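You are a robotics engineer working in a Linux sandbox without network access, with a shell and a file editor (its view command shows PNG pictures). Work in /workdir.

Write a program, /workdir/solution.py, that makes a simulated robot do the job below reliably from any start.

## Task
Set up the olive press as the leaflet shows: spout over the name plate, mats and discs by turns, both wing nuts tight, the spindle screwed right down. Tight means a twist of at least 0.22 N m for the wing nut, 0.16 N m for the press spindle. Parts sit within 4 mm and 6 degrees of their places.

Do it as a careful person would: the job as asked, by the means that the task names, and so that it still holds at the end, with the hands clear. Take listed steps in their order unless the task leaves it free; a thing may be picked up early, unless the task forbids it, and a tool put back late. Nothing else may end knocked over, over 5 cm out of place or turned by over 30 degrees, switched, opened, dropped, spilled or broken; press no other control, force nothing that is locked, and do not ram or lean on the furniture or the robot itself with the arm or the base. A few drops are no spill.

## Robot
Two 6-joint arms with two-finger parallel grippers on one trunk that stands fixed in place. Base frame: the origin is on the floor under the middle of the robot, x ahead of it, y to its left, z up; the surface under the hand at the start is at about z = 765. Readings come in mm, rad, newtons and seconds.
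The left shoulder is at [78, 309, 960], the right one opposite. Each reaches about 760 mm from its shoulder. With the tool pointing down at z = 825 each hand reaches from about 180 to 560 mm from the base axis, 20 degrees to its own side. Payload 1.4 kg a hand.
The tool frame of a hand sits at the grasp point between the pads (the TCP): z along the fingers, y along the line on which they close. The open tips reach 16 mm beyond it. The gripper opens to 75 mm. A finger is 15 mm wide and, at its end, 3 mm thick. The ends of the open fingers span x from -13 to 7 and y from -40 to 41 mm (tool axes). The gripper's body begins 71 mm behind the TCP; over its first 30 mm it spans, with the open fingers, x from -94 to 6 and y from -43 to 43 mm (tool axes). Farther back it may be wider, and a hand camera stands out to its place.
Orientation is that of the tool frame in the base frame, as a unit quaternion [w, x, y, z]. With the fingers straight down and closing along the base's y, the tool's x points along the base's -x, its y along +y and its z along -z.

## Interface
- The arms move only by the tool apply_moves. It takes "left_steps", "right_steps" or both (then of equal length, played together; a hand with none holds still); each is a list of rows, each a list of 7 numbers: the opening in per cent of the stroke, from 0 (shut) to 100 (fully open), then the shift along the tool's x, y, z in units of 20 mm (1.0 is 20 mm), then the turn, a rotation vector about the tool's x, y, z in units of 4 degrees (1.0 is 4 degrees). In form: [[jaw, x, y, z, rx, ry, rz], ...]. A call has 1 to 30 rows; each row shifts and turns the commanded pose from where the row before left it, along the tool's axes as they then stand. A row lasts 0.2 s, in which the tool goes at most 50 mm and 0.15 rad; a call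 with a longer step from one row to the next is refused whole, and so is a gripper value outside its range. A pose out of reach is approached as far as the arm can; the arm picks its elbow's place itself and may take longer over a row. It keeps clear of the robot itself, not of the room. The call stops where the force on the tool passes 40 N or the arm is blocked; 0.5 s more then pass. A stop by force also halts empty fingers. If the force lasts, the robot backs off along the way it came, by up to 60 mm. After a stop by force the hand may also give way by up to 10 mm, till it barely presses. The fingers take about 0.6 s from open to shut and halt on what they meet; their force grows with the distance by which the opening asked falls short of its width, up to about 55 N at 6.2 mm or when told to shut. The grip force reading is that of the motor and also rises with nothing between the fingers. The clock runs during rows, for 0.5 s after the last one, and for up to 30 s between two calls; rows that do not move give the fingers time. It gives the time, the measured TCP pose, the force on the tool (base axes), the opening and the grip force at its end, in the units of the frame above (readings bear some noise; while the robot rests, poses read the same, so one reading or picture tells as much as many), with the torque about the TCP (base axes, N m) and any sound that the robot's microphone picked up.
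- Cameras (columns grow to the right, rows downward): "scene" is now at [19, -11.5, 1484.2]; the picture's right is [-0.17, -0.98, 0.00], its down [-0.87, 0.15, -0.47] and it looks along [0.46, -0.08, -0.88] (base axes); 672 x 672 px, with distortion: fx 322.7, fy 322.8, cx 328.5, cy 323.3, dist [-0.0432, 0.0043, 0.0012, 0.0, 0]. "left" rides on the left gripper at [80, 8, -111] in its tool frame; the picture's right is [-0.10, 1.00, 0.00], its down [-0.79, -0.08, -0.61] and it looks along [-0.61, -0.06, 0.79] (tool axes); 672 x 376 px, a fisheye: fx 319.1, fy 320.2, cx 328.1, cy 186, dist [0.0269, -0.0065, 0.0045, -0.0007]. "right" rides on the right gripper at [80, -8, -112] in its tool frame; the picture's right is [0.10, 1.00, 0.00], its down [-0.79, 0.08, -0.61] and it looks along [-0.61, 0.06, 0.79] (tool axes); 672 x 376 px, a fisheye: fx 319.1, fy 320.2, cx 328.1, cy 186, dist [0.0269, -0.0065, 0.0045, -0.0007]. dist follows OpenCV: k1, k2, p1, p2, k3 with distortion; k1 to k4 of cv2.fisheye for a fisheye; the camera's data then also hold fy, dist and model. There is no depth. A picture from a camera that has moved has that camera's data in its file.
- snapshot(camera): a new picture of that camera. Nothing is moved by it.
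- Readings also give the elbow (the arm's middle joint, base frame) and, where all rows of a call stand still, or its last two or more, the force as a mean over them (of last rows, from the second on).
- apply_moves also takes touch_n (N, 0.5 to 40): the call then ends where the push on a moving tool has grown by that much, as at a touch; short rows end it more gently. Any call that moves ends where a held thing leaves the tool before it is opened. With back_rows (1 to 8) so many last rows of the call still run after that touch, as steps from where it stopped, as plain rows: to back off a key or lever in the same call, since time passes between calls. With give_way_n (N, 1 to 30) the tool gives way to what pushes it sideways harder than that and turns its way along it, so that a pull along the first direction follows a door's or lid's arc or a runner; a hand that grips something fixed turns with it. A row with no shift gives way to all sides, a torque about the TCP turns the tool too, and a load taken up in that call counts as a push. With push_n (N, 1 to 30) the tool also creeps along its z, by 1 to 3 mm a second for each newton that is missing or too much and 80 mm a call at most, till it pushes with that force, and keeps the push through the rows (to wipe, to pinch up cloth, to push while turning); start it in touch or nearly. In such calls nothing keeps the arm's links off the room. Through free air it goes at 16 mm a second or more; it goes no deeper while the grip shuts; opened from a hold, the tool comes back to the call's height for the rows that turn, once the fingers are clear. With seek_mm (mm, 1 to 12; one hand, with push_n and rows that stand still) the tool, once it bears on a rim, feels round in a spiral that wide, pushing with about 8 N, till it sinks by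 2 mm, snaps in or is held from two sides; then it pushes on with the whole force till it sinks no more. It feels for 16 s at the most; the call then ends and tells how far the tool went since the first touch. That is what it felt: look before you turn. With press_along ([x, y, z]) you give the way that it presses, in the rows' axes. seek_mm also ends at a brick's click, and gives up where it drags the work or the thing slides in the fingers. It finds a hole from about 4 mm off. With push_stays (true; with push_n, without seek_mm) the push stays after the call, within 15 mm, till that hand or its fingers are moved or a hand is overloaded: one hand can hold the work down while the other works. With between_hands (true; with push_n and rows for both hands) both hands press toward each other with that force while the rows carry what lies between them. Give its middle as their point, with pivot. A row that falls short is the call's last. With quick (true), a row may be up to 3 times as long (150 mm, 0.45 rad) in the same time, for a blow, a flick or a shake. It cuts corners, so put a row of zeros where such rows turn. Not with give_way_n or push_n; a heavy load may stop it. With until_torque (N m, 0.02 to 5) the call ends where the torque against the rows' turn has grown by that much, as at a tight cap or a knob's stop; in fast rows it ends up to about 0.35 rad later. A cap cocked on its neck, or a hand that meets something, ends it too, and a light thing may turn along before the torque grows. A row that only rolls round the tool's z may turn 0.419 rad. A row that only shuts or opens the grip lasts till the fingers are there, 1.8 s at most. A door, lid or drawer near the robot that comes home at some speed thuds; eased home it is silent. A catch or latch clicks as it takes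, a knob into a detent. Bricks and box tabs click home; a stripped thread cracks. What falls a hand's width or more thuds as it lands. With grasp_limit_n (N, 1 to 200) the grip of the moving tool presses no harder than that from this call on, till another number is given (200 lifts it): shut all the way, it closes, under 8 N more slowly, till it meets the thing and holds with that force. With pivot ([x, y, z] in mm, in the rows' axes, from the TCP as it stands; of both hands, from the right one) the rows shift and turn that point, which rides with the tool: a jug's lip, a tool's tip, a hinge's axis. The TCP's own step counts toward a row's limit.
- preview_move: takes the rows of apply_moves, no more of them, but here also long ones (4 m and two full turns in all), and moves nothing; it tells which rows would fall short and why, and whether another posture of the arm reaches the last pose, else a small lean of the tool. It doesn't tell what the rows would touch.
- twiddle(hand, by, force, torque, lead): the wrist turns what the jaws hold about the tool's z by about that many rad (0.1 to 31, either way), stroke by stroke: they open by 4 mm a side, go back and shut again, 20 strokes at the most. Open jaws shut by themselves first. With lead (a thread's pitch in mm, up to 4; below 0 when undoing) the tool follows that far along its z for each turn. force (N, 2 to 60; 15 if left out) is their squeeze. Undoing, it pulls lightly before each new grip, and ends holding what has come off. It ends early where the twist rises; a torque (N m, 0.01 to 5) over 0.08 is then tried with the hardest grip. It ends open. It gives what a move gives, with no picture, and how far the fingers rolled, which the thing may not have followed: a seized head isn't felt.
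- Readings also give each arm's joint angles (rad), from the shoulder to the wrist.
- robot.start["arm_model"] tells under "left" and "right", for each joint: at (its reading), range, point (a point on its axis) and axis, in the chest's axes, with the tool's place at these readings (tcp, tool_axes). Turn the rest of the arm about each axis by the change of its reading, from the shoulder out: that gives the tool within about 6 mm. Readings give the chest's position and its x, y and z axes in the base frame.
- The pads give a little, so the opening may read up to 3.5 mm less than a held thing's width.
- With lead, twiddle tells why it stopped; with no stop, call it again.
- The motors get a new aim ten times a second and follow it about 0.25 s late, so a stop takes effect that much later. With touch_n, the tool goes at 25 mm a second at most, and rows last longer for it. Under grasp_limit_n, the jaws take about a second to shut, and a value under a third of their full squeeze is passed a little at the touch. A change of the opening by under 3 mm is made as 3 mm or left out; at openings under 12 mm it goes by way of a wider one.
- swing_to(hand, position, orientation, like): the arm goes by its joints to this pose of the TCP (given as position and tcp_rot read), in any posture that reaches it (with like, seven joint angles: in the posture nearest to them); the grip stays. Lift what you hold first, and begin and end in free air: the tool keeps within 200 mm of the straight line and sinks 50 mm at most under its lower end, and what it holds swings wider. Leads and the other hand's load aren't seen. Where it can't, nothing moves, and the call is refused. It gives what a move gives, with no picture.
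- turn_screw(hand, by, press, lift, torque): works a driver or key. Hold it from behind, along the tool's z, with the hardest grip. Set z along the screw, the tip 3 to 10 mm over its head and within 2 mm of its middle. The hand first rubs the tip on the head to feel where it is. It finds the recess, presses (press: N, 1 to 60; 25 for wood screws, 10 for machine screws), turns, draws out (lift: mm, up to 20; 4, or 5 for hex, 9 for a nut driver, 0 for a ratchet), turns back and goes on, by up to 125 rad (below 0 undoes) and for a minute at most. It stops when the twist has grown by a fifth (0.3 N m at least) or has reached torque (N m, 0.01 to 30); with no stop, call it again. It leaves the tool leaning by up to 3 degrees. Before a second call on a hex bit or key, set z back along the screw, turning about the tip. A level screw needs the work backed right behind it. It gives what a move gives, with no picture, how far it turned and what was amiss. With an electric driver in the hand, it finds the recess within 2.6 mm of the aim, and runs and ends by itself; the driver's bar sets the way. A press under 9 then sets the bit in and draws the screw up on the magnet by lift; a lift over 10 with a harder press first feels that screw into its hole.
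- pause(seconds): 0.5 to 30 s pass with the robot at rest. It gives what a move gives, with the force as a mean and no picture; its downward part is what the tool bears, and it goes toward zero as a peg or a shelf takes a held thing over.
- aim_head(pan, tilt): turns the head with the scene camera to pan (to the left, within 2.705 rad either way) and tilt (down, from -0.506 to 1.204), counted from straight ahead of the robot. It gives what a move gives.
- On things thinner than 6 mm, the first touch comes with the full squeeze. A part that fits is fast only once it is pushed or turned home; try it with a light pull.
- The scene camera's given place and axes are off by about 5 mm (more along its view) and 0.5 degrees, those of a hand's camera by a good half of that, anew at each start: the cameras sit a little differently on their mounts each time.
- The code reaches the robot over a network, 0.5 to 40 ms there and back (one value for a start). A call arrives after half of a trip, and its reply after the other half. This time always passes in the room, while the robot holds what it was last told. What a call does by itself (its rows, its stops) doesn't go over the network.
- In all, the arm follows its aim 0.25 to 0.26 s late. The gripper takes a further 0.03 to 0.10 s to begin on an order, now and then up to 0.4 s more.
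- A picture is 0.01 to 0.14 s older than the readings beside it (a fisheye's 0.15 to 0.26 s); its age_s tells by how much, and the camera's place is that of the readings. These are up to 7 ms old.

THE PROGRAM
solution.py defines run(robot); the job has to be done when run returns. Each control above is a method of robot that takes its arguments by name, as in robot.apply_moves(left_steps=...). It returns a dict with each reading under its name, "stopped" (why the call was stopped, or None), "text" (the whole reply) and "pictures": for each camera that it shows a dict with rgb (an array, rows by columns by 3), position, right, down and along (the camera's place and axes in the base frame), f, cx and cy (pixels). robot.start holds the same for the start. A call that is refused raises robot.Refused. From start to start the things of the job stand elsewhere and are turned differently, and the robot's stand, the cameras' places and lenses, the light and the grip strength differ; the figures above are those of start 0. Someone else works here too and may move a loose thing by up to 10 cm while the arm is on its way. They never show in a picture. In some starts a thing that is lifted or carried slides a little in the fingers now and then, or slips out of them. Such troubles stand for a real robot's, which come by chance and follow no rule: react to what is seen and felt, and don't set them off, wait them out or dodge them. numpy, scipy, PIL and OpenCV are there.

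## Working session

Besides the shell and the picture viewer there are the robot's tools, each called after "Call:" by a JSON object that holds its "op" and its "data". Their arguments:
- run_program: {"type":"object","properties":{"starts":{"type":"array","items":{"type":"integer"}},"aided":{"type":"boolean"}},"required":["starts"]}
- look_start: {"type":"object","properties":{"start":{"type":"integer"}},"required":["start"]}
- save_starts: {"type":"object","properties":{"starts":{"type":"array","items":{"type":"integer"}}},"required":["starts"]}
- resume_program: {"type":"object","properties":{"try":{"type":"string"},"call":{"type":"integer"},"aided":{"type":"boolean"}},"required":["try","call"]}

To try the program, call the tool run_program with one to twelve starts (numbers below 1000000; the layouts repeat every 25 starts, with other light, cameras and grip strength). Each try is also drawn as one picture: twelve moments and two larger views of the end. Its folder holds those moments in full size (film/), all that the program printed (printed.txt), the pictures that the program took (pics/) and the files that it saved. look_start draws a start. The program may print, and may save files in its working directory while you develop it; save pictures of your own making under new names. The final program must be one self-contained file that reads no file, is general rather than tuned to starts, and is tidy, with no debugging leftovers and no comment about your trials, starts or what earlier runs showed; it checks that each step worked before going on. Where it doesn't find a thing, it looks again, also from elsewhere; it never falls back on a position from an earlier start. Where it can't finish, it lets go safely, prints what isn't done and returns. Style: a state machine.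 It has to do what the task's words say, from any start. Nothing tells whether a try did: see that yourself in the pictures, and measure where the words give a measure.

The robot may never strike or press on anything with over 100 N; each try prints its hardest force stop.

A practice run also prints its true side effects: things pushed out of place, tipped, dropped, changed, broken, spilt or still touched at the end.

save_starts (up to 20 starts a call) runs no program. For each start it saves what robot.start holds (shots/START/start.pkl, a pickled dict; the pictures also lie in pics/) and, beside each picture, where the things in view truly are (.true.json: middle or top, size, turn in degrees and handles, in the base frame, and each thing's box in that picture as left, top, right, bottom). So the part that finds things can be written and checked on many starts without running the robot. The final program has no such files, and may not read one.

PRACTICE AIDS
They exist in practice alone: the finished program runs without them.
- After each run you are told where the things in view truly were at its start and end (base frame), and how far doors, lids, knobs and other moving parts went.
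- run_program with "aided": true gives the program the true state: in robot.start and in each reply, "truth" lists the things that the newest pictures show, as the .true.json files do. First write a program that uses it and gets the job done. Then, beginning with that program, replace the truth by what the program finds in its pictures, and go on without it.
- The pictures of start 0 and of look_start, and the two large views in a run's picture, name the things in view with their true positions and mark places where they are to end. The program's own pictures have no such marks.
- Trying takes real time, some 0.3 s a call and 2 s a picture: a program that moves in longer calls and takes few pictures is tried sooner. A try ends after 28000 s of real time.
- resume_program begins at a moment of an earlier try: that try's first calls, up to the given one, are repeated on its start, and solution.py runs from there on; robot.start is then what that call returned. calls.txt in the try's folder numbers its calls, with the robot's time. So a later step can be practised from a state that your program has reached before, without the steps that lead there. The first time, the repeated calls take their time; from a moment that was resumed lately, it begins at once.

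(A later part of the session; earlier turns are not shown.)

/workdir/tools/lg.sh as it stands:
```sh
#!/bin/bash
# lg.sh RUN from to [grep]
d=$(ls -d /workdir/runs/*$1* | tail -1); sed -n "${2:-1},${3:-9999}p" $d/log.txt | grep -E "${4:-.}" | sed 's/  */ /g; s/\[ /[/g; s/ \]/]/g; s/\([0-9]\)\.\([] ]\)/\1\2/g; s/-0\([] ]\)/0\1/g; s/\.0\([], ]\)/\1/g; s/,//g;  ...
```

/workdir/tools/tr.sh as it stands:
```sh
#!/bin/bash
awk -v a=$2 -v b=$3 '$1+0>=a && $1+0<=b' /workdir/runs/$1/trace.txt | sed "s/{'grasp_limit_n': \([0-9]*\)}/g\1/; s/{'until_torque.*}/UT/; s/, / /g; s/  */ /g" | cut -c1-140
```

```bash
cd /workdir && cat src/60_plan.py src/55_find.py
```

```text
# ------------------------------------------------------------------ planning

# Ways out of a tight place: so many steps straight up, then on in this direction.
EXITS = [(0, UP)] + [(lift, unit([np.cos(a), np.sin(a), rise]))
                     for lift, rise in ((0, 1.5), (0, 0.5), (3, 0.3)) for a in np.radians([180, 140, 220, 100, 260, 0])]


class Room:
    """Things to keep clear of."""

    def __init__(self, bodies):
        self.bodies = [(b.shape, inv(b.T)) for b in bodies]
        self.beads = np.vstack([np.c_[apply(b.T, b.shape.beads[:, :3]), b.shape.beads[:, 3]] for b in bodies])
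        corners = [apply(b.T, b.shape.beads[:, :3]) for b in bodies]
        self.bounds = [(c.min(0) - 40, c.max(0) + 40) for c in corners]

    def distances(self, pts, radius=0.0):
        gap = np.minimum(pts[:, 2] - TABLE, 30.0 + radius)
        for (shape, back), (lo, hi) in zip(self.bodies, self.bounds):
            near = np.all((pts > lo) & (pts < hi), 1)
            if near.any():
                gap[near] = np.minimum(gap[near], shape.distance(apply(back, pts[near])))
        return gap - radius

    def distance(self, pts, radius=0.0):
        return self.distances(pts, radius).min()

    def hand_gap(self, T, opening):
        hull = hull_at(round(opening))
        local = (self.beads[:, :3] - T[:3, 3]) @ T[:3, :3]
        near = (local[:, 2] < 50) & (np.abs(local[:, 1]) < 95) & (np.abs(local[:, 0]) < 135)
        return min(self.distance(apply(T, hull.corners)), np.min(hull.distance(local[near]) - self.beads[near, 3], initial=30.0))

    def load_gap(self, shape, T):
        local = (self.beads[:, :3] - T[:3, 3]) @ T[:3, :3]
        near = np.all((local > shape.beads[:, :3].min(0) - 35) & (local < shape.beads[:, :3].max(0) + 35), 1)
        return min(self.distance(apply(T, shape.beads[:, :3]), shape.beads[:, 3]),
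                   np.min(shape.distance(local[near]) - self.beads[near, 3], initial=30.0))

    def bears(self, body):
        """Whether a body may rest as it lies: not inside anything, but on something."""
        return np.mean(self.distances(body.core) < 0) < 0.25 and self.load_gap(body.shape, raised(body.T, -8)) < 1

    def gap(self, arm, q):
        """The least distance from the arm at these joint angles, with its load, to anything."""
        T, points = arm.true_pose(q), arm_frames(arm.hand, q)[1]
        links = np.array([points[3], points[4], 0.7 * points[3] + 0.3 * points[2]])
        gap = min(self.hand_gap(T, arm.opening), self.distance(links, 38.0))
        return min(gap, self.load_gap(arm.held.shape, T @ arm.grip)) if arm.held else gap


def route(arm, room, goal):
    """Legs of joint angles that take the arm to the goal pose with room to spare."""
    ends = [(arm.goal, arm.aim), (arm.joints(goal)[0], goal)]
    floors = [min(room.gap(arm, q), 6.0) - 1.0 for q, _ in ends]

    def clear(postures, most):
        for q in postures:
            p = arm.true_pose(q)[:3, 3]
            wanted = min(most, *[f + 0.2 * max(np.linalg.norm(p - T[:3, 3]) - 70, 0) for f, (_, T) in zip(floors, ends)])
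            if room.gap(arm, q) < wanted:
                return False
        return True

    def between(a, b):
        steps = np.linspace(0, 1, int(np.abs((b - a) * [550, 500, 400, 250, 200, 150]).max() / 14) + 3)[1:-1]
        return (a + s * (b - a) for s in sorted(steps, key=lambda s: (s * 7.3) % 1))

    def exits(q, T, most):
        found = [[q]]
        for lift, way in EXITS:
            leg = [q]
            for k in range(1, 17):
                step, spare = arm.joints(moved(T, 15 * (min(k, lift) * UP + max(k - lift, 0) * way)))
                if ease_of(step, spare) < -2.5 * (k < 4) or not clear([step], most):
                    break
                leg = leg + [step]
                if k in (3, 6, 9, 12, 16) and k > lift:
                    found.append(leg)
        return found

    for most in (22.0, 10.0):
        if clear(between(ends[0][0], ends[1][0]), most):
            return [arm.goal], ends[1][0], []
        pairs = sorted(itertools.product(*[exits(q, T, most) for q, T in ends]), key=lambda pair: len(pair[0]) + len(pair[1]))
        for out, back in pairs:
            if clear(between(out[-1], back[-1]), most):
                return out, back[-1], back[-2::-1]
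    raise Setback("no free way for the " + arm.hand + " arm")


def sweep(a, b):
    """Joint angles from a to b, slow at both ends."""
    s = np.linspace(0, 1, int(np.abs(b - a).max() * 13) + 3)[1:]
    return list(a + (s - 0.1 * np.sin(2 * np.pi * s))[:, None] * (b - a))


def travel(arm, room, goal):
    out, over, back = route(arm, room, goal)
    postures = out[1:] + sweep(out[-1], over) + back
    arm.restate()
    arm.trim = np.zeros(6)
    arm.follow(postures + postures[-1:])


def vantages(arm, room, target, eyes):
    """Tool poses with the camera at the workable ones of these places and the target beside or below the fingers."""
    for eye in eyes:
        best = (0.0, None)
        for heading, pitch in itertools.product(range(-90, 91, 10), (0, 10, 20, 30, 40)):
            R = grasp((0, 0, 0), heading, pitch)[:3, :3]
            T = pose(R, eye - R @ arm.mount[:3, 3])
            x, y, z = unit(apply(inv(T @ arm.mount), target))
            across, below = np.degrees(np.arctan2([abs(x), -y], z))
            freedom = min(max(across - 28, below - 6), 50 - across, 27 - below, below + 12)
            if freedom > 2 and ease_of(*joints_for(arm.hand, T)) > 8:
                q, spare = arm.joints(T)
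                score = min(freedom, 9) + 0.2 * min(ease_of(q, spare), 25)
                if score > best[0] and ease_of(q, spare) > 0 and room.gap(arm, q) > 25:
                    best = (score, T)
        if best[1] is not None:
            yield best[1]


def around(target, bearing, rise, distance):
    bearing, rise = np.radians([bearing, rise])
    return target + distance * np.array([np.cos(bearing) * np.cos(rise), np.sin(bearing) * np.cos(rise), np.sin(rise)])


# ------------------------------------------------------------------ finding things

LOOSE, PERCHED, SOCKETED = spread(6, 8, 10, 8), spread(3, 5, 6, 8), spread(1, 0.2, 1.5, 8)


def find_furniture(view):
    """The base, the trays and the leaflet in the head camera's picture, with their joint covariance."""
    maps, found = EdgeMaps(view), []
    for name, stances, count in (("base", headings(-90, 91, 6), 1), ("tray", headings(-135, 45, 4), 2),
                                 ("leaflet", headings(-45, 46, 3), 1)):
        pattern = Body(name, SHAPES[name], np.eye(4))
        tries = [pattern.copy(T) for T in maps.candidates(pattern, stances, tiles((200, -550), (790, 550), 300), 300, 9)]
        shares = {b: fit_one(view, b, spread(8, 6, 0.5, 3), found[:1], (6, 4, 3, 2))[0] for b in tries}
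        for body in sorted(tries, key=lambda b: -shares[b]):
            same = [b for b in found if b.name == name]
            if shares[body] > 0.42 and len(same) < count and all(np.linalg.norm(body.p - b.p) > 230 for b in same):
                found.append(body)
        if name != "leaflet" and sum(b.name == name for b in found) < count:
            return None
    for body in found:
        body.T = turned(yaw_of(body.T), [*body.p[:2], TABLE])
    cov = block_diag(spread(5, 7, 0.5, 0.5), *[spread(25, 0.05, 0.02, 4)] * len(found))
    return found, fit(view, found, cov, reaches=(6, 4, 3, 2))[2][6:, 6:] + block_diag(*[spread(1, 0.01, 0.01, 0.3)] * len(found))


class Search:
    """The pictures taken in search of missing parts; these may be as they were lost, or on perches on the press."""

    def __init__(self, world, lost, perches):
        self.world, self.lost, self.perches = world, lost, perches
        self.views, self.eyes, self.maps, self.leads = [], [], {}, {}
        middles = np.array([b.p[:2] for b in world.named("tray", "base")])
        self.bounds = middles.min(0) - (210, 250), middles.max(0) + (170, 250)
        self.ground = np.array(tiles(*self.bounds, 25))
        self.need = 0.1 + sum(np.exp(-np.sum((self.ground - b.p)[:, :2] ** 2, 1) / 140 ** 2) for b in lost or world.named("tray"))

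    def covered(self, view):
        return view.shows(view.project(self.ground)) * np.clip(2.2 - np.linalg.norm(self.ground - view.T[:3, 3], axis=1) / 240, 0, 1)

    def add(self, view):
        self.need *= 1 - 0.6 * self.covered(view)
        self.eyes.append(view.T[:3, 3])
        self.maps.clear()
        felt = np.vstack([view.tints(tray) for tray in self.world.named("tray")])
        if len(felt) > 10:
            view.felt = np.median(felt, 0)
            known = Outline(view, self.world.named("base"), self.world.named(*PARTS))
            cv2.polylines(view.free, np.int32(known.uv[:, None] + known.run[:, None] * [[-3], [3]] + 0.5), False, 0, 2)
            self.views.append(view)

    def overlooks(self, sample_view):
        """Arms and tool poses over and between the trays, those first that show the most ground still to be searched."""
        middles = np.array([b.p[:2] for b in self.world.named("tray")])
        view, found = copy.copy(sample_view), []
        for arm, spot, heading, pitch in itertools.product(
                self.world.arms, tiles(middles.min(0) - (230, 120), middles.max(0) + (70, 120), 50), (-30, 0, 30), (0, 20)):
            T = grasp(spot + 165 * UP, heading, pitch)
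            view.T = T @ arm.mount
            if effort(arm, T[None])[0] < 2 and all(np.linalg.norm(view.T[:3, 3] - eye) > 70 for eye in self.eyes):
                found.append((self.covered(view) @ self.need, arm, T))
        return [(arm, T) for _, arm, T in sorted(found, key=lambda f: -f[0])]

    def leads_in(self, view, name):
        """Poses in which the view may show such a part, each with the evidence that it needs and its covariance."""
        if view not in self.maps:
            self.maps[view] = EdgeMaps(view)
        base, pattern, upright = self.world.named("base")[0], Body(name, SHAPES[name], np.eye(4)), PARTS[name].rests[0]
        centres = [c + (FELT + 3) * UP for c in tiles(*self.bounds, 130)] + list(apply(base.T, [(0, y, BASE_TOP) for y in (-50, 50)]))
        centres = [c for c in centres if np.linalg.norm(c - view.T[:3, 3]) < 450
                   and view.shows(view.project(np.array(tiles(c[:2] - 65, c[:2] + 65, 30)))).mean() > 0.15]
        for rest in PARTS[name].rests:
            stances = headings(0, rest.period, rest.step, rest.T)
            for T in self.maps[view].candidates(pattern, stances, centres, 130, 6, lambda b: self.colour_share(b, [view]) > 0.2):
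                yield T, rest.evidence, LOOSE
        yield from ((b.T, upright.evidence, LOOSE) for b in self.lost if b.name == name)
        stands = [(apply(b.T, b.shape.sockets[name]), 2.5, SOCKETED) for b in self.world.named("tray") if name in b.shape.sockets]
        for foot, evidence, cov in stands + [(foot, upright.evidence, PERCHED) for foot in self.perches.get(name, ())]:
            stances = [pattern.copy(moved(T, foot)) for T in headings(0, upright.period, 10)]
            yield likeliest([view], stances, self.world.bodies).T, evidence, cov

    def colour_share(self, body, views):
        tint = np.array(PARTS[body.name].tint)
        tints = np.vstack([view.tints(body, self.world.bodies) - view.felt for view in views])
        return np.sum(np.linalg.norm((tints - tint[:2]) / tint[2:], axis=1) < 1) / (len(tints) + 5)

    def weigh(self, body, first, needed, cov):
        """Fits a lead in all views near it; gives its merit, over 1 if it is sure, and its covariance."""
        others = self.world.bodies
        views = sorted((v for v in self.views if v is first or np.linalg.norm(body.p - v.T[:3, 3]) < 520),
                       key=lambda v: (v is not first) * np.linalg.norm(body.p - v.T[:3, 3]))
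        for view in views:
            trial = body.copy()
            share, amount, after = fit_one(view, trial, cov + spread(0.5, 0.2, 0.3, 0.3), others, (8, 5, 3, 2))
            if share > 0.25 and amount > 8:
                body.T, cov = trial.T, after
            elif view is first:
                return 0.0, cov
        share, amount = np.array([fit_one(v, body.copy(), spread(0.7, 0.7, 1, 1), others, (2,))[:2] for v in views]).T
        colour = self.colour_share(body, views)
        evidence = (share - 0.3) @ amount * min(colour + 0.2, 0.7) * (colour > 0.25)
        return min(evidence / needed, max(10 * share @ amount / (amount.sum() + 3) - 3, 0) ** 4), cov

    def find(self, name, count, least):
        """Adds up to so many parts of this kind, of at least this merit, to the world."""
        found = []
        for view in self.views if count else ():
            if (view, name) not in self.leads:
                self.leads[view, name] = list(self.leads_in(view, name))
            for T, needed, cov in self.leads[view, name]:
                body = Body(name, SHAPES[name], T)
                found.append((*self.weigh(body, view, needed, cov), body))
        for merit, cov, body in sorted(found, key=lambda f: -f[0]):
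            others = self.world.bodies
            if count and merit > least and Room(others).bears(body):
                if name == "pan":
                    retwist(self.views, body, 180, others)
                if name == "beam":
                    body.T = likeliest(self.views, [body.copy(body.T @ tipped(0, a, 10)) for a in range(0, 360, 15)], others).T
                self.world.add(body, cov + spread(0.7, 0.3, 1, 2))
                count -= 1
```

```bash
cd /workdir && cat src/65_moves.py src/70_skills.py src/40_arm.py
```

```text
# ------------------------------------------------------------------ choosing arms and grips

STAND_OFF, HOVER, FIRST_TURN = 40.0, 12.0, 60


class Hold(collections.namedtuple("Hold", "arm grip turn opening way")):
    """How a part is taken, and the way, in the tool's axes, by which the open fingers leave it."""

    def back(self, T, distance=STAND_OFF):
        return T @ pose(p=distance * self.way)


def effort(arm, tools):
    """The cost of tool poses near the arm's limits or like those at which something went wrong."""
    ease = ease_of(*arm.joints(tools))
    wariness = sum(6 * np.exp(-np.sum((tools - T) ** 2 @ [12, 12, 12, 70.0 ** -2], -1)) for T in arm.mishaps)
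    return np.where(ease > 1, np.maximum(24 - ease, 0) ** 2 / 45 + wariness, np.inf)


def tightness(gap):
    return np.where(gap > 0.2, 0.5 * np.maximum(4 - gap, 0) ** 2, np.inf)


class Berth:
    """A pose in which a part lies or is to lie, and the cost there of each arm, grip and equal turn of the part."""

    def __init__(self, arms, room, body, grips, turns, rises, swing=0):
        self.arms, self.room, self.body, self.grips, self.turns, self.rises = arms, room, body, grips, turns, rises
        held = turns @ np.array([grip.T for grip in grips])[:, None]
        self.tools = raised(body.T @ held, rises[0])
        self.stations = [raised(body.T @ held, dz) for dz in np.linspace(*rises, 4)[1:]]
        self.stations += [body.T @ turn @ held for turn in headings(-swing, 0, 20)]
        lowest = self.tools[..., 2, 3] + np.array([(T[:, 2, :3] @ hull_at(round(grip.width) + 8).corners.T).min(1)
                                                   for T, grip in zip(self.tools, grips)])
        self.floor = tightness(lowest - TABLE)
        common = np.array([grip.cost for grip in grips])[:, None] + 12 * self.tools[..., 2, 1] ** 2 + self.floor
        self.cost = np.array([effort(arm, np.array([self.tools, *self.stations[2:]])).max(0) + common for arm in arms])
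        self.holds = {}

    def check(self, index):
        """Adds to one cost what nearness to other things costs; tells whether that was known already."""
        if index in self.holds:
            return True
        arm, grip, turn, T = self.arms[index[0]], self.grips[index[1]], self.turns[index[2]], self.tools[index[1:]]
        carried = min(self.room.hand_gap(station[index[1:]], grip.width) for station in [self.tools, *self.stations])
        part = Room([self.body.copy(T @ inv(grip.T))])
        best = (np.inf, None)
        ways = (unit(T[2, :3] * [1, 0, 1]), 0.0), (-UP, 0.5)
        for (way, detour), (spare, risk) in itertools.product(ways, ((16, 0.0), (8, 1.0))):
            hold = Hold(arm, grip, turn, min(grip.width + spare, STROKE), way)
            backs = [hold.back(T, d) for d in (0, 8, 20, STAND_OFF)]
            if tightness(carried) + detour + risk < best[0] and effort(arm, backs[-1]) < np.inf:
                cost = tightness(min(carried, *[self.room.hand_gap(back, hold.opening) for back in backs])) + detour + risk
                if cost < best[0] and min(part.hand_gap(back, hold.opening) for back in backs) > 0.2:
                    best = (cost, hold)
        self.cost[index] += best[0] - self.floor[index[1:]] - 1.0
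        self.holds[index] = best[1]
        return False


def cheapest_chain(berths, legs):
    """The cost and the legs of the best way to take a part from the first berth to the second, by way of others."""
    table = np.array([berth.cost.min(2).ravel() for berth in berths])
    while True:
        reached, came = np.r_[0.0, np.full(len(berths) - 1, np.inf)], {}
        for _ in range(legs):
            lifted = reached[:, None] + table
            total = lifted.min(0) + table + 12.0
            for i in np.flatnonzero(total.min(1) < reached - 1e-6):
                k = total[i].argmin()
                reached[i], came[i] = total[i, k], (lifted[:, k].argmin(), k)
        chain, known, i = [], True, 1
        while i in came:
            source, k = came[i]
            leg = []
            for j in (source, i):
                a, g = divmod(k, len(berths[j].grips))
                index = (a, g, berths[j].cost[a, g].argmin())
                known &= berths[j].check(index)
                table[j, k] = berths[j].cost[a, g].min()
                leg.append((berths[j], berths[j].holds[index]))
            chain, i = [leg] + chain, source
        if known:
            return reached[1], chain


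def free_spots(world, room):
    """Places between the trays and on them that lie farthest from everything."""
    rims = np.vstack([apply(b.T, b.shape.beads[:, :3])[:, :2] for b in world.named("tray", "base")])
    spots = np.array(tiles(rims.min(0), rims.max(0), 15))
    spots = spots[Delaunay(rims).find_simplex(spots[:, None, :2] + [(-40, 0), (40, 0), (0, -40), (0, 40)]).min(1) >= 0]
    clearance = np.array([np.linalg.norm(room.beads[:, :2] - spot[:2], axis=1).min() for spot in spots])
    for _ in range(3):
        spot = spots[clearance.argmax()]
        clearance[np.linalg.norm(spots - spot, axis=1) < 50] = 0
        yield spot + FELT * UP * (room.distance(spot[None] + 4 * UP) < 0)


def lift_height(room, body):
    return next((dz for dz in range(25, 110, 5) if room.load_gap(body.shape, raised(body.T, dz)) > 10), 110)


def plan_move(world, body, seat=None, rises=None):
    """The cost of bringing a part to its seat, or without one to a free spot, and the legs of the way."""
    part, arms = PARTS[body.name], world.arms
    room = Room(world.others(body))
    grips = part.grips + ([Grip(inv(body.local), body.holder.opening + 2)] if body.holder else [])
    start = Berth(arms, room, body, grips, part.turns, (0, lift_height(room, body)))
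    if body.holder:
        index = (arms.index(body.holder), len(grips) - 1, 0)
        start.cost[:] = np.inf
        start.cost[index], start.holds[index] = 0.0, None

    def relays(drop):
        stays = [body.copy(moved(T, spot)) for spot in free_spots(world, room) for rest in part.rests if rest.steady
                 for T in headings(0, rest.period, 20, rest.T)]
        return [Berth(arms, room, stay, grips, part.turns, (drop, drop + 30))
                for stay in stays if room.load_gap(stay.shape, raised(stay.T, 6)) > 4]

    if seat is None:
        for drop in (0, 6, 15, 35):
            plans = [plan for relay in relays(drop) for plan in [cheapest_chain([start, relay], 1)] if plan[1]]
            if plans:
                return min(plans, key=lambda plan: plan[0])
        return np.inf, []
    threaded = body.name in THREADS
    goal = Berth(arms, room, body.copy(seat), grips, ROUND if threaded else part.turns, rises, FIRST_TURN * threaded)
    cost, chain = cheapest_chain([start, goal], 1)
    for drop, good_enough in ((0, 30), (15, np.inf), (35, np.inf)):
        if cost >= good_enough:
            cost, chain = cheapest_chain([start, goal, *relays(drop)], 3)
    return cost, chain


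def plan_stroke(berth, yaw, handicap):
    """The holds at both ends of the longest clockwise stroke for a nut or the spindle, and its angle."""
    steps = len(ROUND)
    firsts = [int(np.ceil(np.degrees(yaw) / 10)) + half for half in (0, steps // 2)]
    order = (np.array(firsts)[:, None] - np.arange(16)) % steps
    extra = np.array([[handicap(arm, grip) for grip in berth.grips] for arm in berth.arms])
    while True:
        mean = np.cumsum(berth.cost[:, :, order], 3) / np.arange(1, 17)
        worth = 10.0 * np.arange(16) - 6 * mean - extra[:, :, None, None] - np.where(np.arange(16) < 3, np.inf, 0)
        a, g, half, n = np.unravel_index(worth.argmax(), worth.shape)
        if worth.max() == -np.inf:
            raise Setback("no hold to turn the %s by" % berth.body.name)
        if all([berth.check((a, g, i)) for i in order[half, :n + 1]]):
            first, last = (berth.holds[a, g, order[half, i]] for i in (0, n))
            return first._replace(turn=TWOFOLD[half]), last, 10 * n - (-np.degrees(yaw)) % 10


# ------------------------------------------------------------------ what the hands do

def close_on(hold, T, squeeze):
    """Takes the open fingers from their stand-off to the tool pose T and shuts them on the part."""
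    arm = hold.arm
    arm.settle(hold.back(T, 18), within=1.2, tries=2)
    arm.line(T, 4.0, shake=0.6)
    if np.linalg.norm(arm.miss(T)) > 1.5:
        arm.settle(T, within=1.2, tries=2)
    if np.linalg.norm(arm.miss(T)) > 4.5:
        raise Setback("something is in the fingers' way")
    arm.set_jaws(0, grasp_limit_n=squeeze)
    if not hold.grip.width - 6 < arm.opening < hold.grip.width + 3:
        raise Setback("the fingers shut to %.0f mm, not %.0f" % (arm.opening, hold.grip.width))


def pose_in_fingers(arm, body, grip):
    """The part's pose on the tool once the pads have centred it and turned it square to them."""
    x = difference(inv(arm.T) @ body.T @ grip.T, np.eye(4))
    return nudged(np.eye(4), x * [1, 0, 1, 0, 1, 0]) @ inv(grip.T)


def let_go(hold):
    arm = hold.arm
    arm.jaw = float(hold.opening)
    arm.relax()
    arm.follow([arm.goal] * 4)
    if arm.opening < hold.opening - 4:
        arm.follow([arm.goal] * 4)
    arm.trace(list(itertools.takewhile(arm.reaches, [hold.back(arm.aim, d) for d in np.arange(5, STAND_OFF + 1, 5)])))


def wind(arm, axis, degrees, lead, step=5.0, **how):
    """Takes the tool clockwise round an upright axis and down along the thread."""
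    start = moved(arm.aim, -axis)
    angles = np.linspace(0, degrees, int(abs(degrees) / step) + 2)[1:]
    arm.trace([turned(-np.radians(a), axis - UP * lead * a / 360) @ start for a in angles], **how)


def lower_into(arm, seated, mouth):
    """Lowers the held part from a mouth, given as a shift from the tool pose at its seat; tells whether it went down."""
    depth = mouth[2]
    for sunk in [3.0, *np.arange(7.0, depth - 2, 9.0), max(depth + 1, 7.0)]:
        shift = np.r_[mouth[:2] * np.clip((11 - sunk) / 8, 0, 1), depth - sunk]
        arm.line(moved(seated, shift), 3.0, shake=0.6)
        if arm.miss(seated)[2] - max(shift[2], 0) > 3.3:
            arm.line(moved(seated, shift - 2 * UP), shake=1.0)
            if arm.miss(seated)[2] - max(shift[2], 0) > 3.3:
                return False
    return True


def start_thread(arm, lead):
    """Turns the held nut or spindle onto its thread; tells by a light pull whether it has caught."""
    wind(arm, arm.held.p, FIRST_TURN, lead, press=2.0, shake=0.6)
    arm.relax()
    before = arm.aim
    arm.line(raised(before, 13), 3.0, shake=1.0)
    caught = arm.miss(before)[2] < 5.5
    if caught:
        arm.line(before)
    return caught


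def run_down(arm, axis, degrees, lead):
    """Turns the nut or the spindle in one go; tells whether it ran freely all the way."""
    with contextlib.suppress(Interrupted):
        wind(arm, axis, degrees, lead, until_torque=0.2)
        return True
    return False


def tighten(arm, axis, degrees, torque):
    """Turns on with the hardest grip; tells whether, within that angle, the twist was reached or began to pry the jaws open."""
    arm.set_jaws(0, grasp_limit_n=200)
    shut, twist = arm.opening, 0.0
    while twist < (0.8 * torque if arm.opening > shut + 1.5 else torque):
        if degrees < 1:
            return False
        step = min(np.clip(15 * (torque - twist), 2, 4), degrees)
        wind(arm, axis, step, 0, 2.0)
        arm.follow([arm.goal] * 3)
        degrees, twist = degrees - step, arm.torque[2]
    return True


# ------------------------------------------------------------------ the arms

STIFFNESS = np.array([80e3, 80e3, 80e3, 10e3, 10e3, 10e3])
FRICTION = np.radians([0.1, 0.27, 0.24, 0.24, 0.15, 0.1])
SHAKE = np.radians([0.4, 0.8, -0.8, 0.8, -0.65, 0.65])
TREMOR = (1, -0.85, 0.72, -0.6, 0.5, -0.4, 0.3, -0.2, 0, 0, 0, 0)
# An arm's errors: joint offsets, sag per N m, the pose of its foot, and a rest that depends on the posture.
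ERROR_MEAN = np.r_[np.zeros(6), np.radians([0, 0.04, 0.05, 0.3, 1.0, 0]), 0, 0, -1, 0, np.radians(-0.6), 0, np.zeros(6)]
ERROR_SPREAD = np.r_[np.radians([0.3, 0.5, 0.6, 3.0, 1.5, 2.0, 1e-3, 0.05, 0.12, 0.25, 1.0, 1e-3]),
                     13, 6, 2, np.radians([0.25, 0.4, 0.01]), 0.7, 0.7, 0.6, np.radians([0.15, 0.15, 0.15])]
REST = slice(18, 24)


class Arm:
    """One arm: its readings, its errors and the rows that move it."""

    def __init__(self, robot, hand):
        self.robot, self.hand, self.other = robot, hand, None
        self.errors = ERROR_MEAN.copy()
        self.held, self.weight, self.mishaps = None, 0.0, []
        self.q, self.travel, self.known = np.zeros(6), 0.0, (None, None)
        self.read(robot.start)
        self.command, self.jaw, self.play = self.reading.copy(), STROKE, 0.0
        self.relax()
        self.mount = camera_mount(robot.start["pictures"][hand], self.reading)

    def read(self, reply):
        w, x, y, z = reply[self.hand + "_tcp_rot"]
        self.reading = pose(Rotation.from_quat([x, y, z, w]).as_matrix(), reply[self.hand + "_position"])
        self.opening = reply[self.hand + "_opening"]
        self.force, self.torque = np.array(reply[self.hand + "_wrist_force"]), np.array(reply[self.hand + "_ft_torque"])
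        self.angles = a = reply[self.hand + "_joint angles"]
        side = 1 if self.hand == "right" else -1
        q = np.array([side * a[0], a[1], a[3], a[4], side * (np.pi / 2 - a[5]), -side * a[6]])
        self.travel += np.linalg.norm(q - self.q)
        self.q = q

    def shift(self, x):
        self.errors = self.errors + x

    def bend(self, q, errors):
        """By how much the joints truly stand off their readings."""
        T, points, axes = arm_frames(self.hand, q)
        load = np.zeros(6)
        for centre, newtons, n in (((points[1] + points[2]) / 2, 11.8, 2), ((points[2] + points[3]) / 2, 9.8, 3),
                                   (points[4], 4.9, 4), (apply(T, [-35, 0, -100]), 8.8, 6)):
            lever = (centre - points[:n]) / 1000
            load[:n] += newtons * (lever[:, 0] * axes[:n, 1] - lever[:, 1] * axes[:n, 0])
        return errors[:6] + errors[6:12] * load - [self.play, 0, 0, 0, 0, 0]

    def footing(self, errors):
        foot = pose(p=shoulder(self.hand))
        return nudged(foot, errors[12:18]) @ inv(foot)

    def true_pose(self, q, errors=None):
        """Where the tool truly is when the joints read q."""
        e = self.errors if errors is None else errors
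        return self.footing(e) @ arm_frames(self.hand, q + self.bend(q, e))[0] @ nudged(np.eye(4), e[REST])

    @property
    def T(self):
        key = (self.q.tobytes(), self.errors.tobytes(), self.play)
        if key != self.known[0]:
            self.known = (key, self.true_pose(self.q))
        return self.known[1]

    @property
    def grip(self):
        return self.held.local if self.held else np.eye(4)

    def joints(self, T):
        """The readings at which the tool truly is at T, and the spare reach there; rougher for many poses at once."""
        true, spare = joints_for(self.hand, inv(self.footing(self.errors)) @ T @ inv(nudged(np.eye(4), self.errors[REST])))
        q = true - self.errors[:6]
        for _ in range(2 if T.ndim == 2 else 0):
            q = true - self.bend(q, self.errors)
        return q, spare

    def send(self, postures, **options):
        """Commands these joint angles, one row each."""
        rows, ends = [], []
        for q in postures:
            T = arm_frames(self.hand, np.clip(q, LIMITS[:, 0] + 0.01, LIMITS[:, 1] - 0.01))[0]
            at = before = ends[-1] if ends else self.command
            step = difference(T, before)
            n = int(max(np.linalg.norm(step[:3]) / 48, np.linalg.norm(step[3:]) / 0.145)) + 1
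            for k in range(n):
                D = inv(at) @ nudged(before, step * (k + 1) / n)
                shift, turn = D[:3, 3].round(1), np.degrees(rotvec(D[:3, :3])).round(2)
                at = at @ pose(rot(np.radians(turn)), shift)
                ends.append(at)
                rows.append([100 * self.jaw / STROKE, *(shift / 20).tolist(), *(turn / 4).tolist()])
        for i in range(0, len(rows), 30):
            reply = self.robot.apply_moves(**{self.hand + "_steps": rows[i:i + 30]}, **options)
            self.read(reply)
            self.other.read(reply)
            stopped = reply["stopped"] or "out of reach" in reply["text"] and "the %s arm fell short" % self.hand
            self.command = self.reading.copy() if stopped else ends[i:i + 30][-1]
            self.play = np.radians(0.1) * np.tanh((joints_for(self.hand, self.command)[0][0] - self.q[0]) / 0.002)
            if stopped:
                self.relax()
                raise Interrupted(stopped)

    def restate(self):
        """Gives the robot the commanded pose outright; rows count from it, and a stop leaves it only roughly known."""
        x, y, z, w = Rotation.from_matrix(self.command[:3, :3]).as_quat().tolist()
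        with contextlib.suppress(self.robot.Refused):
            self.read(self.robot.swing_to(hand=self.hand, position=self.command[:3, 3].tolist(), orientation=[w, x, y, z],
                                          like=list(self.angles)))

    def relax(self):
        """Takes the place where the arm has got to as its goal."""
        self.goal, self.lead, self.trim = self.q.copy(), np.zeros(6), np.zeros(6)

    def follow(self, postures, shake=0.0, press=0.0, **options):
        """Takes the joints through these angles, leading each by its friction; a dying tremor frees them from it at the end."""
        commands = []
        for q in postures:
            self.lead, self.goal = np.clip(self.lead + (q - self.goal), -FRICTION, FRICTION), q
            lifting = jacobian(self.hand, q, apply(arm_frames(self.hand, q)[0], self.grip[:3, 3]))[2]
            middle = q + self.trim + lifting * (self.weight - press) / STIFFNESS
            commands.append(middle + self.lead)
        if shake:
            self.lead = np.zeros(6)
            commands += [middle + a * SHAKE for a in TREMOR if abs(a) <= shake]
        self.send(commands, **options)

    @property
    def aim(self):
        return self.true_pose(self.goal)

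    def reaches(self, T):
        return ease_of(*self.joints(T)) > -2.5

    def trace(self, poses, **how):
        if not all(map(self.reaches, poses)):
            raise Setback("a pose is out of the %s arm's reach" % self.hand)
        self.follow([self.joints(T)[0] for T in poses], **how)

    def line(self, T, step=10.0, **how):
        start = self.aim
        x = difference(T, start)
        n = int(max(np.linalg.norm(x[:3]), 100 * np.linalg.norm(x[3:])) / step) + 1
        self.trace([nudged(start, x * k / n) for k in range(1, n + 1)], **how)

    def miss(self, T):
        """By how much the tool, or the foot of what it holds, stands off its place for the tool pose T."""
        return ((self.T - T) @ self.grip)[:3, 3]

    def settle(self, T, within=0.6, tries=4):
        """Brings the tool to T, trimming the command by what is missing."""
        for _ in range(tries):
            self.line(T, 6.0, shake=1.0)
            if np.linalg.norm(self.miss(T) * [1, 1, 0.4]) < within:
                return
            self.trim += 0.35 * (self.goal - self.q)

    def set_jaws(self, opening, **options):
        if opening != self.jaw or options:
            self.jaw = float(opening)
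            self.send([joints_for(self.hand, self.command)[0]], **options)

    def bulk(self, q):
        """The hand and the forearm at these joint angles, as things that the other arm keeps clear of."""
        _, points, axes = arm_frames(self.hand, q)
        along = unit(points[3] - points[2])
        forearm = pose(np.column_stack([np.cross(axes[2], along), axes[2], along]), points[2])
        return [Body("hand", HAND_BULK, self.true_pose(q)), Body("forearm", FOREARM_BULK, self.footing(self.errors) @ forearm)]

    def view(self):
        view = View(self.robot.snapshot(camera=self.hand)["pictures"][self.hand])
        T = self.T
        view.T = T @ self.mount
        side = 1 if self.hand == "right" else -1
        rack = block_corners((6, -20), (-side * (self.opening / 2 + 20), side * (36 - self.opening / 2)), (-64, -80))
        for corners in (*finger_corners(self.opening), rack, block_corners((5, -90), (-40, 0, 40), (-73, -120))):
            view.cover(apply(T, corners))
        return view

    def slope(self, local):
        """How the pose of something on the tool changes with each of the arm's errors."""
        T = self.T @ local
        steps = np.diag(ERROR_SPREAD * 0.01)
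        return np.array([difference(self.true_pose(self.q, self.errors + d) @ local, T) / d.sum() for d in steps]).T
```

```bash
cd /workdir && cat tools/st.py; cat tools/b.py; cat tmp/harness.py; ls runs | tail -25
```

```text
# state(RUN, call[, name]) -> Job, offline
exec(open('/workdir/tools/dev.py').read())
import io,zlib
class FakeRobot:
    class Refused(Exception): pass
def state(run,call,name=None):
    d=sorted(glob.glob('/workdir/runs/*%s*/'%run))[-1]; S=pickle.load(open(d+'states.pkl','rb')); k=min((k for k in S if not name or k[1]==name),key=lambda k:abs(k[0]-call))
    class U(pickle.Unpickler):
        def persistent_load(s,i): return FakeRobot if i[0]=='r' else None if i[0]=='n' else {'g':globals(),'s':SHAPES,'t':TRAYS}[i[0]][i[1]]
    job=Job.__new__(Job); job.__dict__.update(U(io.BytesIO(zlib.decompress(S[k]))).load()); a,b=job.world.arms; a.other,b.other=b,a
    for x in(a,b): x.__dict__.setdefault('mishaps',[])
    job.__dict__.setdefault('regrip',False)
    if 'berth' not in job.__dict__ and job.__dict__.get('target') is not None and job.hold: job.berth=type('B',(),dict(body=Body('x',None,job.__dict__['target']@inv(job.hold.turn))))
    job.key=k; return job
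def desc(b,h):
    if h is None: return 'held  '
    T=b.body.T@h.turn@h.grip.T; z=T[:3,2]; return '%s w%d p%d h%d'%(h.arm.hand[0],h.grip.width,np.degrees(np.arccos(-z[2])),np.degrees(np.arctan2(z[1],z[0])))
# b.py [final] [UNTIL=n] [SURVEY=1] [RUN call [state]] : build solution.py
import sys,glob,pickle,base64
A=sys.argv[1:]; s=''.join(open(f).read() for f in sorted(glob.glob('/workdir/src/*.py')))
if 'final' not in A:
    s+=open('/workdir/tmp/harness.py').read()+''.join(a+'\n' for a in A if '=' in a); A=[a for a in A if '=' not in a]
    if A:
        d=sorted(glob.glob('/workdir/runs/*%s*/'%A[0]))[-1]; S=pickle.load(open(d+'states.pkl','rb')); k=[k for k in S if k[0]==int(A[1]) and (len(A)<3 or k[1]==A[2])][0]
        s+='RESUME=%r\nBLOB=%r\n'%(k,base64.b64encode(S[k]).decode()); print(d,k)
compile(s,'s','exec'); open('/workdir/solution.py','w').write(s)


# ===== DEV HARNESS =====
import resource, pickle, time, traceback, io, base64, zlib, sys
np.set_printoptions(precision=1,suppress=True,linewidth=190)
U6=np.array([1,1,1,57.3,57.3,57.3])
NAMES={'press part tray':'tray','olive press base':'base','oil pan':'pan','centre pin':'pin','steel disc':'disc','filled olive mat':'mat','pressing block':'block','cross beam':'beam','wing nut':'nut','press spindle':'spindle'}
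G_=globals(); CH={}
class Rec:
    def __init__(s,r): s.r=r; s.start=r.start; s.Refused=r.Refused; s.log=[]; s.last=r.start; s.n=0; s.truth=None; s.trace=open('trace.txt','w',buffering=1)
    def apply_moves(s,**k):
        if s.n>=G_.get('LAST',1e9): raise Halt
        h='left' if 'left_steps' in k else 'right'; j=getattr(s,'job',None); c=j and CH.get(len(j.fitted))
        if c and c[0]=='drop' and j.part and j.part.holder and j.part.holder.hand==h and c[1] in [f.name for f in traceback.extract_stack()]:
            del CH[len(j.fitted)]; rows=k[h+'_steps']; n=min(int(c[2]*len(rows))+1,26); o=min(100,(j.part.holder.opening+12)/.75)
            L=dict(s.r.apply_moves(**{h+'_steps':rows[:n]+[[o]+r[1:] for r in rows[n:n+1]]+[[o]+[0]*6,[0]*7]})); s.n+=1; s.last=L; L['stopped']='DROPPED %s at %s'%(c,L[h+'_position']); return L
        s.n+=1; s.last=L=s.r.apply_moves(**k)
        s.trace.write('%d %s %s rows%d %s pos%s open %.1f grip %.0f F%s tz %.2f\n'%(s.n,h[0],'<'.join(f.name for f in traceback.extract_stack()[-3:-8:-1] if f.name not in('follow','trace','w','run')),len(k[h+'_steps']),{a:b for a,b in k.items() if 'steps' not in a} or '',L[h+'_position'],L[h+'_opening'],L[h+'_gripper_force'],L[h+'_wrist_force'],L[h+'_ft_torque'][2]))
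        if L['stopped']: print('  STOP',s.n,L['stopped'][:130])
        if 'out of reach' in L['text']: print('  SHORT',s.n,[l for l in L['text'].split('\n') if 'out of reach' in l][0][-130:])
        if G_.get('TEXT'): s.trace.write(L['text'][:600]+'\n')
        for l in L['text'].split('\n'):
            if 'sound' in l or 'heard' in l: print('  SOUND',s.n,l)
        return L
    def swing_to(s,**k):
        s.n+=1; h=k['hand']; b=np.array(s.last[h+'_position'])
        try: s.last=L=s.r.swing_to(**k)
        except s.Refused as e: print('  SWING refused',s.n,str(e)[:200]); raise
        d=np.array(L[h+'_position'])-b; s.trace.write('%d %s swing %s open %.1f %s\n'%(s.n,h[0],d,L[h+'_opening'],L['stopped'] or ''))
        if L['stopped'] or np.linalg.norm(d)>6: print('  SWING',s.n,d,L['stopped'])
        return L
    def flush(s):
        with open('log%03d.pkl'%((len(s.log)-1)//60*60),'ab') as f: pickle.dump([s.log[-1]],f)
        s.log[-1]=None
    def aim_head(s,**k): s.n+=1; return s.r.aim_head(**k)
    def snapshot(s,camera):
        r=s.r.snapshot(camera=camera); s.n+=1; s.truth=r.get('truth'); p=dict(r['pictures'][camera]); p['rgb']=cv2.imencode('.webp',np.asarray(p['rgb'],np.uint8),[cv2.IMWRITE_WEBP_QUALITY,101 if LOSSLESS else 95])[1]
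        if s.log: s.flush()
        s.log.append(dict(pic=p,cam=camera,n=s.n,truth=s.truth)); return r
LOSSLESS=True
def table_():
    d={id(v):('g',k) for k,v in G_.items() if isinstance(v,(type,Shape)) and getattr(v,'__module__',None) in(Body.__module__,Grip.__module__)}
    d.update({id(v):('s',k) for k,v in SHAPES.items()}); d.update({id(v):('t',k) for k,v in enumerate(TRAYS)}); return d
def freeze(job):
    tb=table_()
    class P(pickle.Pickler):
        def persistent_id(s,o): return ('r',0) if o is job.robot else ('n',0) if isinstance(o,View) else tb.get(id(o))
    d=dict(job.__dict__)
    if d['berth']: b=d['berth']; d['berth']=Berth.__new__(Berth); d['berth'].body,d['berth'].rises=b.body,b.rises
    f=io.BytesIO(); P(f).dump(d); return zlib.compress(f.getvalue())
def thaw(blob,robot):
    class U(pickle.Unpickler):
        def persistent_load(s,i): return robot if i[0]=='r' else None if i[0]=='n' else {'g':G_,'s':SHAPES,'t':TRAYS}[i[0]][i[1]]
    job=Job.__new__(Job); job.__dict__.update(U(io.BytesIO(zlib.decompress(blob))).load()); a,b=job.world.arms; a.other,b.other=b,a
    for x in(a,b): x.__dict__.setdefault("mishaps",[])
    job.__dict__.setdefault("regrip",False); [x.__dict__.setdefault('angles',[s*x.q[0],x.q[1],0.,x.q[2],x.q[3],np.pi/2-s*x.q[4],-s*x.q[5]]) for x,s in ((a,1),(b,-1))]; job.troubles=0; return job
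class Halt(BaseException): pass
def halt(): raise Halt
def truth_of(R,b,base=None):
    T=[t for t in R.truth or [] if NAMES.get(t['name'])==b.name]
    if not T: return ''
    t=min(T,key=lambda t:np.linalg.norm(t['centre']-b.p)); return 'TRUE %s z%s y%d t%d'%(t['centre'][:2],t['foot_top_z'][0],t['yaw'],t['tilt'])
def at(b): return '%s y%.0f t%.1f'%(b.p,np.degrees(yaw_of(b.T)),tilt_of(b.T))
def instrument(R,states):
    t0=time.time()
    def wrap_(owner,name,after=None,before=None):
        f=getattr(owner,name) if owner else G_[name]
        def w(*a,**k):
            c=before(*a) if before else None
            r=f(*a,**k)
            if after: after(r,c,*a)
            return r
        w.__name__=name
        setattr(owner,name,w) if owner else G_.__setitem__(name,w)
    for n in('survey','choose','locate','pick','carry','set_down','fit','inspect','reach','screw','recover','finish'):
        def before(job,n=n):
            if not job.search: states[R.n,n]=freeze(job)
            if len(job.fitted)>=G_.get('UNTIL',99) or (G_.get('SURVEY') and n=='choose' and not job.search): raise Halt
            if n=='inspect' or n=='recover': pickle.dump(states,open('states.pkl','wb')); R.trace.write('RSS %d MB\n'%(resource.getrusage(0).ru_maxrss/1024))
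            c=CH.get(len(job.fitted))
            if c and c[0]!='drop' and c[1]==n:
                del CH[len(job.fitted)]
                if c[0]=='astray': job.astray=True
                if c[0]=='lose': job.lose(job.part)
                if c[0]=='regrip': job.troubles=1
                if c[0]=='quit': job.troubles=99
                raise Setback('CHAOS %s'%(c,))
            if G_.get('CHAOS') and n=='choose' and job.strokes and not c and not job.astray and not job.search: job.accept(job.part)
            if n in('choose','reach'): return
            x=''
            if n in('pick','fit','set_down','screw'):
                h=job.hold; T=job.part.T@h.turn@h.grip.T if n=='pick' else h.arm.T; z=T[:3,2]; x='%s w%d o%d p%.0f h%.0f'%(h.arm.hand,h.grip.width,h.opening,np.degrees(np.arccos(-z[2])),np.degrees(np.arctan2(z[1],z[0])))
            print('%d %ds %s %s %s'%(R.n,time.time()-t0,n.upper(),job.step.name if len(job.fitted)<len(STEPS) else '',x))
        wrap_(Job,n,before=before)
    def looked(v,c,W,arm,*a):
        R.log[-1].update(T=v.T,tool=arm.T,free=np.packbits(v.free),bodies=[(b.name,b.T) for b in W.bodies],seen=[(b.name,*s) for b,s in v.seen.items()])
        b=R.job.part; f=lambda b:'%s %.2f/%d'%(b.name,*v.seen.get(b,(0,0)))
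        bad=' LOW '+','.join(f(x) for x in v.seen if v.refutes(x,25)) if any(v.refutes(x,25) for x in v.seen) else ''
        if len(R.job.fitted)<len(STEPS) and R.job.step.onto=='pin' and v.seen.get(R.job.receiver): bad=' '+f(R.job.receiver)+' %s'%R.job.mouth[:2]+bad
        if b and b in W.bodies and c is not None: print('  [%d]%s %s d%s %s %s%s'%(len(R.log)-1,arm.hand[0],f(b),'%.1f/%.1f'%tuple(np.linalg.norm((difference(b.T,c)*U6).reshape(2,3),axis=1)),at(b),truth_of(R,b),bad))
        else: print('  [%d]%s'%(len(R.log)-1,arm.hand[0]),*[f(x) for x in W.named('tray','base')],bad)
    wrap_(World,'look',looked,lambda W,*a:R.job.part.T if R.job.part else None)
    wrap_(Search,'find',lambda r,c,S,*a:[print('  found',b.name,at(b)) for b in S.world.bodies[c:]],lambda S,*a:len(S.world.bodies))
    wrap_(None,'close_on',lambda r,c,h,T,s:print('  closed %.1f miss %s'%(h.arm.opening,h.arm.miss(T))))
    wrap_(None,'lower_into',lambda r,c,arm,S,m:print('  lower',r,'mouth',m,'from',c,'to',arm.miss(S)),lambda arm,S,m:arm.miss(moved(S,m)))
    wrap_(Arm,'settle',lambda r,c,arm,T,*a:a and print('  settle',R.n-c,end=''),lambda *a:R.n)
    wrap_(None,'start_thread',lambda r,c,arm,*a:(print('  thread',r,at(arm.held)),G_.get('HALT') and halt()))
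    wrap_(None,'wind',lambda r,c,arm,ax,d,*a:print('  wind %s %.0f tz %.2f open %.1f'%(arm.hand[0],d,arm.torque[2],arm.opening)))
def run(robot):
    if 'ONLY' in G_: ALL=STEPS; Job.missing=lambda s,n:sum(t.name==n for t in ALL)-len(s.world.named(n)); G_['STEPS']=tuple(STEPS[i] for i in ONLY)
    if G_.get('CHAOS'):
        g=np.random.default_rng(int(np.asarray(robot.start['pictures']['left']['rgb']).sum()))
        for i in range(12):
            u=g.random()
            if u<(.3 if 2<=i<=6 or i in(9,10) else .5): CH[i]=('drop',str(g.choice(['pick','carry','fit'],p=[.15,.65,.2])),round(g.uniform(.2,1),2))
            elif u>1-.12*(CHAOS==1): CH[i]=[('astray','fit'),('astray','reach' if i>8 else 'pick'),('lose','inspect') if i<9 else ('regrip','fit'),('regrip','fit'),('regrip','fit')][g.integers(5)]
        if 11 not in CH and CHAOS==1: CH[11]=('quit','fit')
    R=Rec(robot); states={}; FN=Job.run.__code__.co_filename; instrument(R,states); out=sys.stdout; hit=set()
    try:
        M=sys.monitoring; M.use_tool_id(1,'c')
        def line(c,n):
            if c.co_filename==FN: hit.add((c.co_qualname,n))
            return M.DISABLE
        M.register_callback(1,M.events.LINE,line); M.set_events(1,M.events.LINE)
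    except Exception as e: print('no coverage',e)
    with open('log.txt','w',buffering=1) as f, contextlib.redirect_stdout(f):
        try:
            if 'BLOB' in G_:
                R.job=job=thaw(base64.b64decode(BLOB),R); R.n=RESUME[0]; job.view=job.world.arms[0].view() if 0 else View(VIEWPIC(robot)); first=[getattr(job,RESUME[1])]; sv=job.survey
                job.survey=lambda:(job.__dict__.pop('survey'),first[0])[1]
            else: R.job=job=Job(R)
            job.run()
        except Halt: pass
        except Exception: traceback.print_exc(file=f); traceback.print_exc(file=out)
    pickle.dump(hit,open('cover.pkl','wb')); print(open('log.txt').read().strip().split('\n')[-1][:100])
    R.log and R.flush(); pickle.dump(states,open('states.pkl','wb'))
def VIEWPIC(robot): return dict(rgb=np.zeros((376,672,3)),f=319,cx=328,cy=186,model='fisheye',dist=[.027,0,0,0],right=[1,0,0],down=[0,1,0],along=[0,0,1],position=[0,0,0])
036_start146
037_start135
038_start135
039_start135
040_start135
041_start150
041_start151
041_start152
041_start153
041_start155
041_start157
041_start158
041_start161
041_start162
041_start166
042_start100
042_start101
042_start102
042_start103
042_start104
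042_start105
042_start106
042_start107
042_start109
042_start113
```

```bash
cd /workdir && W=150 tools/lg.sh 042_start101 560 640; tools/tr.sh 042_start101 612 628
```

```text
1195 5829s LOCATE spindle 
 [229]l base 0.51/85 tray 0.81/179 tray 0.31/85 
1200 5873s LOCATE spindle 
 found spindle [687.7 -216.6 769.1] y93 t22.1
Setback with the spindle: no grip takes it to its seat.
1200 5922s RECOVER spindle 
1200 5922s LOCATE spindle 
 [230]r base 0.65/59 tray 0.00/0 tray 0.67/160 
1205 5948s LOCATE spindle 
 [231]r base 0.64/147 tray 0.61/126 tray 0.68/136 
1208 5959s LOCATE spindle 
 [232]r base 0.67/118 tray 0.51/9 tray 0.64/174 LOW disc 0.06/31disc 0.10/28block 0.10/67
1211 5973s LOCATE spindle 
 [233]l base 0.65/67 tray 0.80/225 tray 0.56/126 
1216 5989s LOCATE spindle 
 [234]l base 0.73/205 tray 0.77/53 tray 0.57/185 LOW disc 0.06/26disc 0.13/26block 0.21/35
1219 6004s LOCATE spindle 
 [235]l base 0.69/71 tray 0.85/120 tray 0.00/0 LOW disc 0.08/28disc 0.14/28block 0.16/37
1222 6020s LOCATE spindle 
 [236]r base 0.67/96 tray 0.64/123 tray 0.75/168 
1227 6040s LOCATE spindle 
 [237]r base 0.74/39 tray 0.71/148 tray 0.69/188 
1230 6062s LOCATE spindle 
 [238]l base 0.74/33 tray 0.78/191 tray 0.34/45 
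1235 6087s LOCATE spindle 
 [239]r base 0.65/176 tray 0.73/52 tray 0.73/160 LOW block 0.16/48
1240 6119s LOCATE spindle 
 [240]l base 0.73/43 tray 0.83/94 tray 0.00/0 
1245 6152s LOCATE spindle 
 [241]r base 0.49/71 tray 0.67/113 tray 0.75/169 LOW block 0.17/26
1250 6198s LOCATE spindle 
 found spindle [685.3 -213.9 769.5] y95 t20.9
Setback with the spindle: no grip takes it to its seat.
1250 6240s FINISH spindle 
Not done: spindle.
612 r line<settle rows13 pos[510.5 -70.6 979.7] open 22.4 grip 41 F[-1.1 0.4 -1.9] tz 0.01
613 r line<settle rows13 pos[511.0 -70.6 982.8] open 22.4 grip 40 F[0.0 -0.1 -1.5] tz -0.03
614 r line<settle rows13 pos[511.6 -70.9 979.5] open 22.4 grip 41 F[0.5 -0.2 -1.7] tz -0.02
615 r line<settle rows13 pos[511.7 -69.5 984.3] open 22.4 grip 40 F[-1.2 -1.4 -2.1] tz 0.03
616 r line<lower_into rows12 pos[511.0 -69.3 977.7] open 22.4 grip 41 F[1.2 -0.2 -0.4] tz -0.01
617 r line<lower_into rows11 pos[511.4 -68.8 977.6] open 22.4 grip 41 F[-2.5 -0.3 -0.8] tz 0.00
618 r line<lower_into rows13 pos[512.3 -68.5 977.2] open 22.4 grip 40 F[0.9 -1.1 1.3] tz -0.03
619 r line<fit rows3 pos[511.1 -68.9 987.7] open 22.4 grip 40 F[-5.2 -1.1 -4.7] tz -0.05
620 r line<fit rows10 pos[510.5 -70.6 984.8] open 22.4 grip 41 F[2.4 0.1 -0.5] tz -0.01
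621 l swing [0. 0. 0.] open 75.0 
622 l travel<park<go<carry rows21 pos[255.0 454.8 989.2] open 75.0 grip 0 F[-0.9 0.1 -0.5] tz 0.02
623 r swing [0. 0. 0.] open 22.4 
624 r travel<go<carry rows28 pos[333.8 9.7 901.0] open 22.6 grip 41 F[-13.5 1.1 18.4] tz 0.14
625 r swing [-1.2 1.5 3. ] open 22.5 
626 r travel<go<carry rows15 pos[477.6 -320.2 836.9] open 22.5 grip 42 F[-0.3 0.0 -0.6] tz -0.02
```

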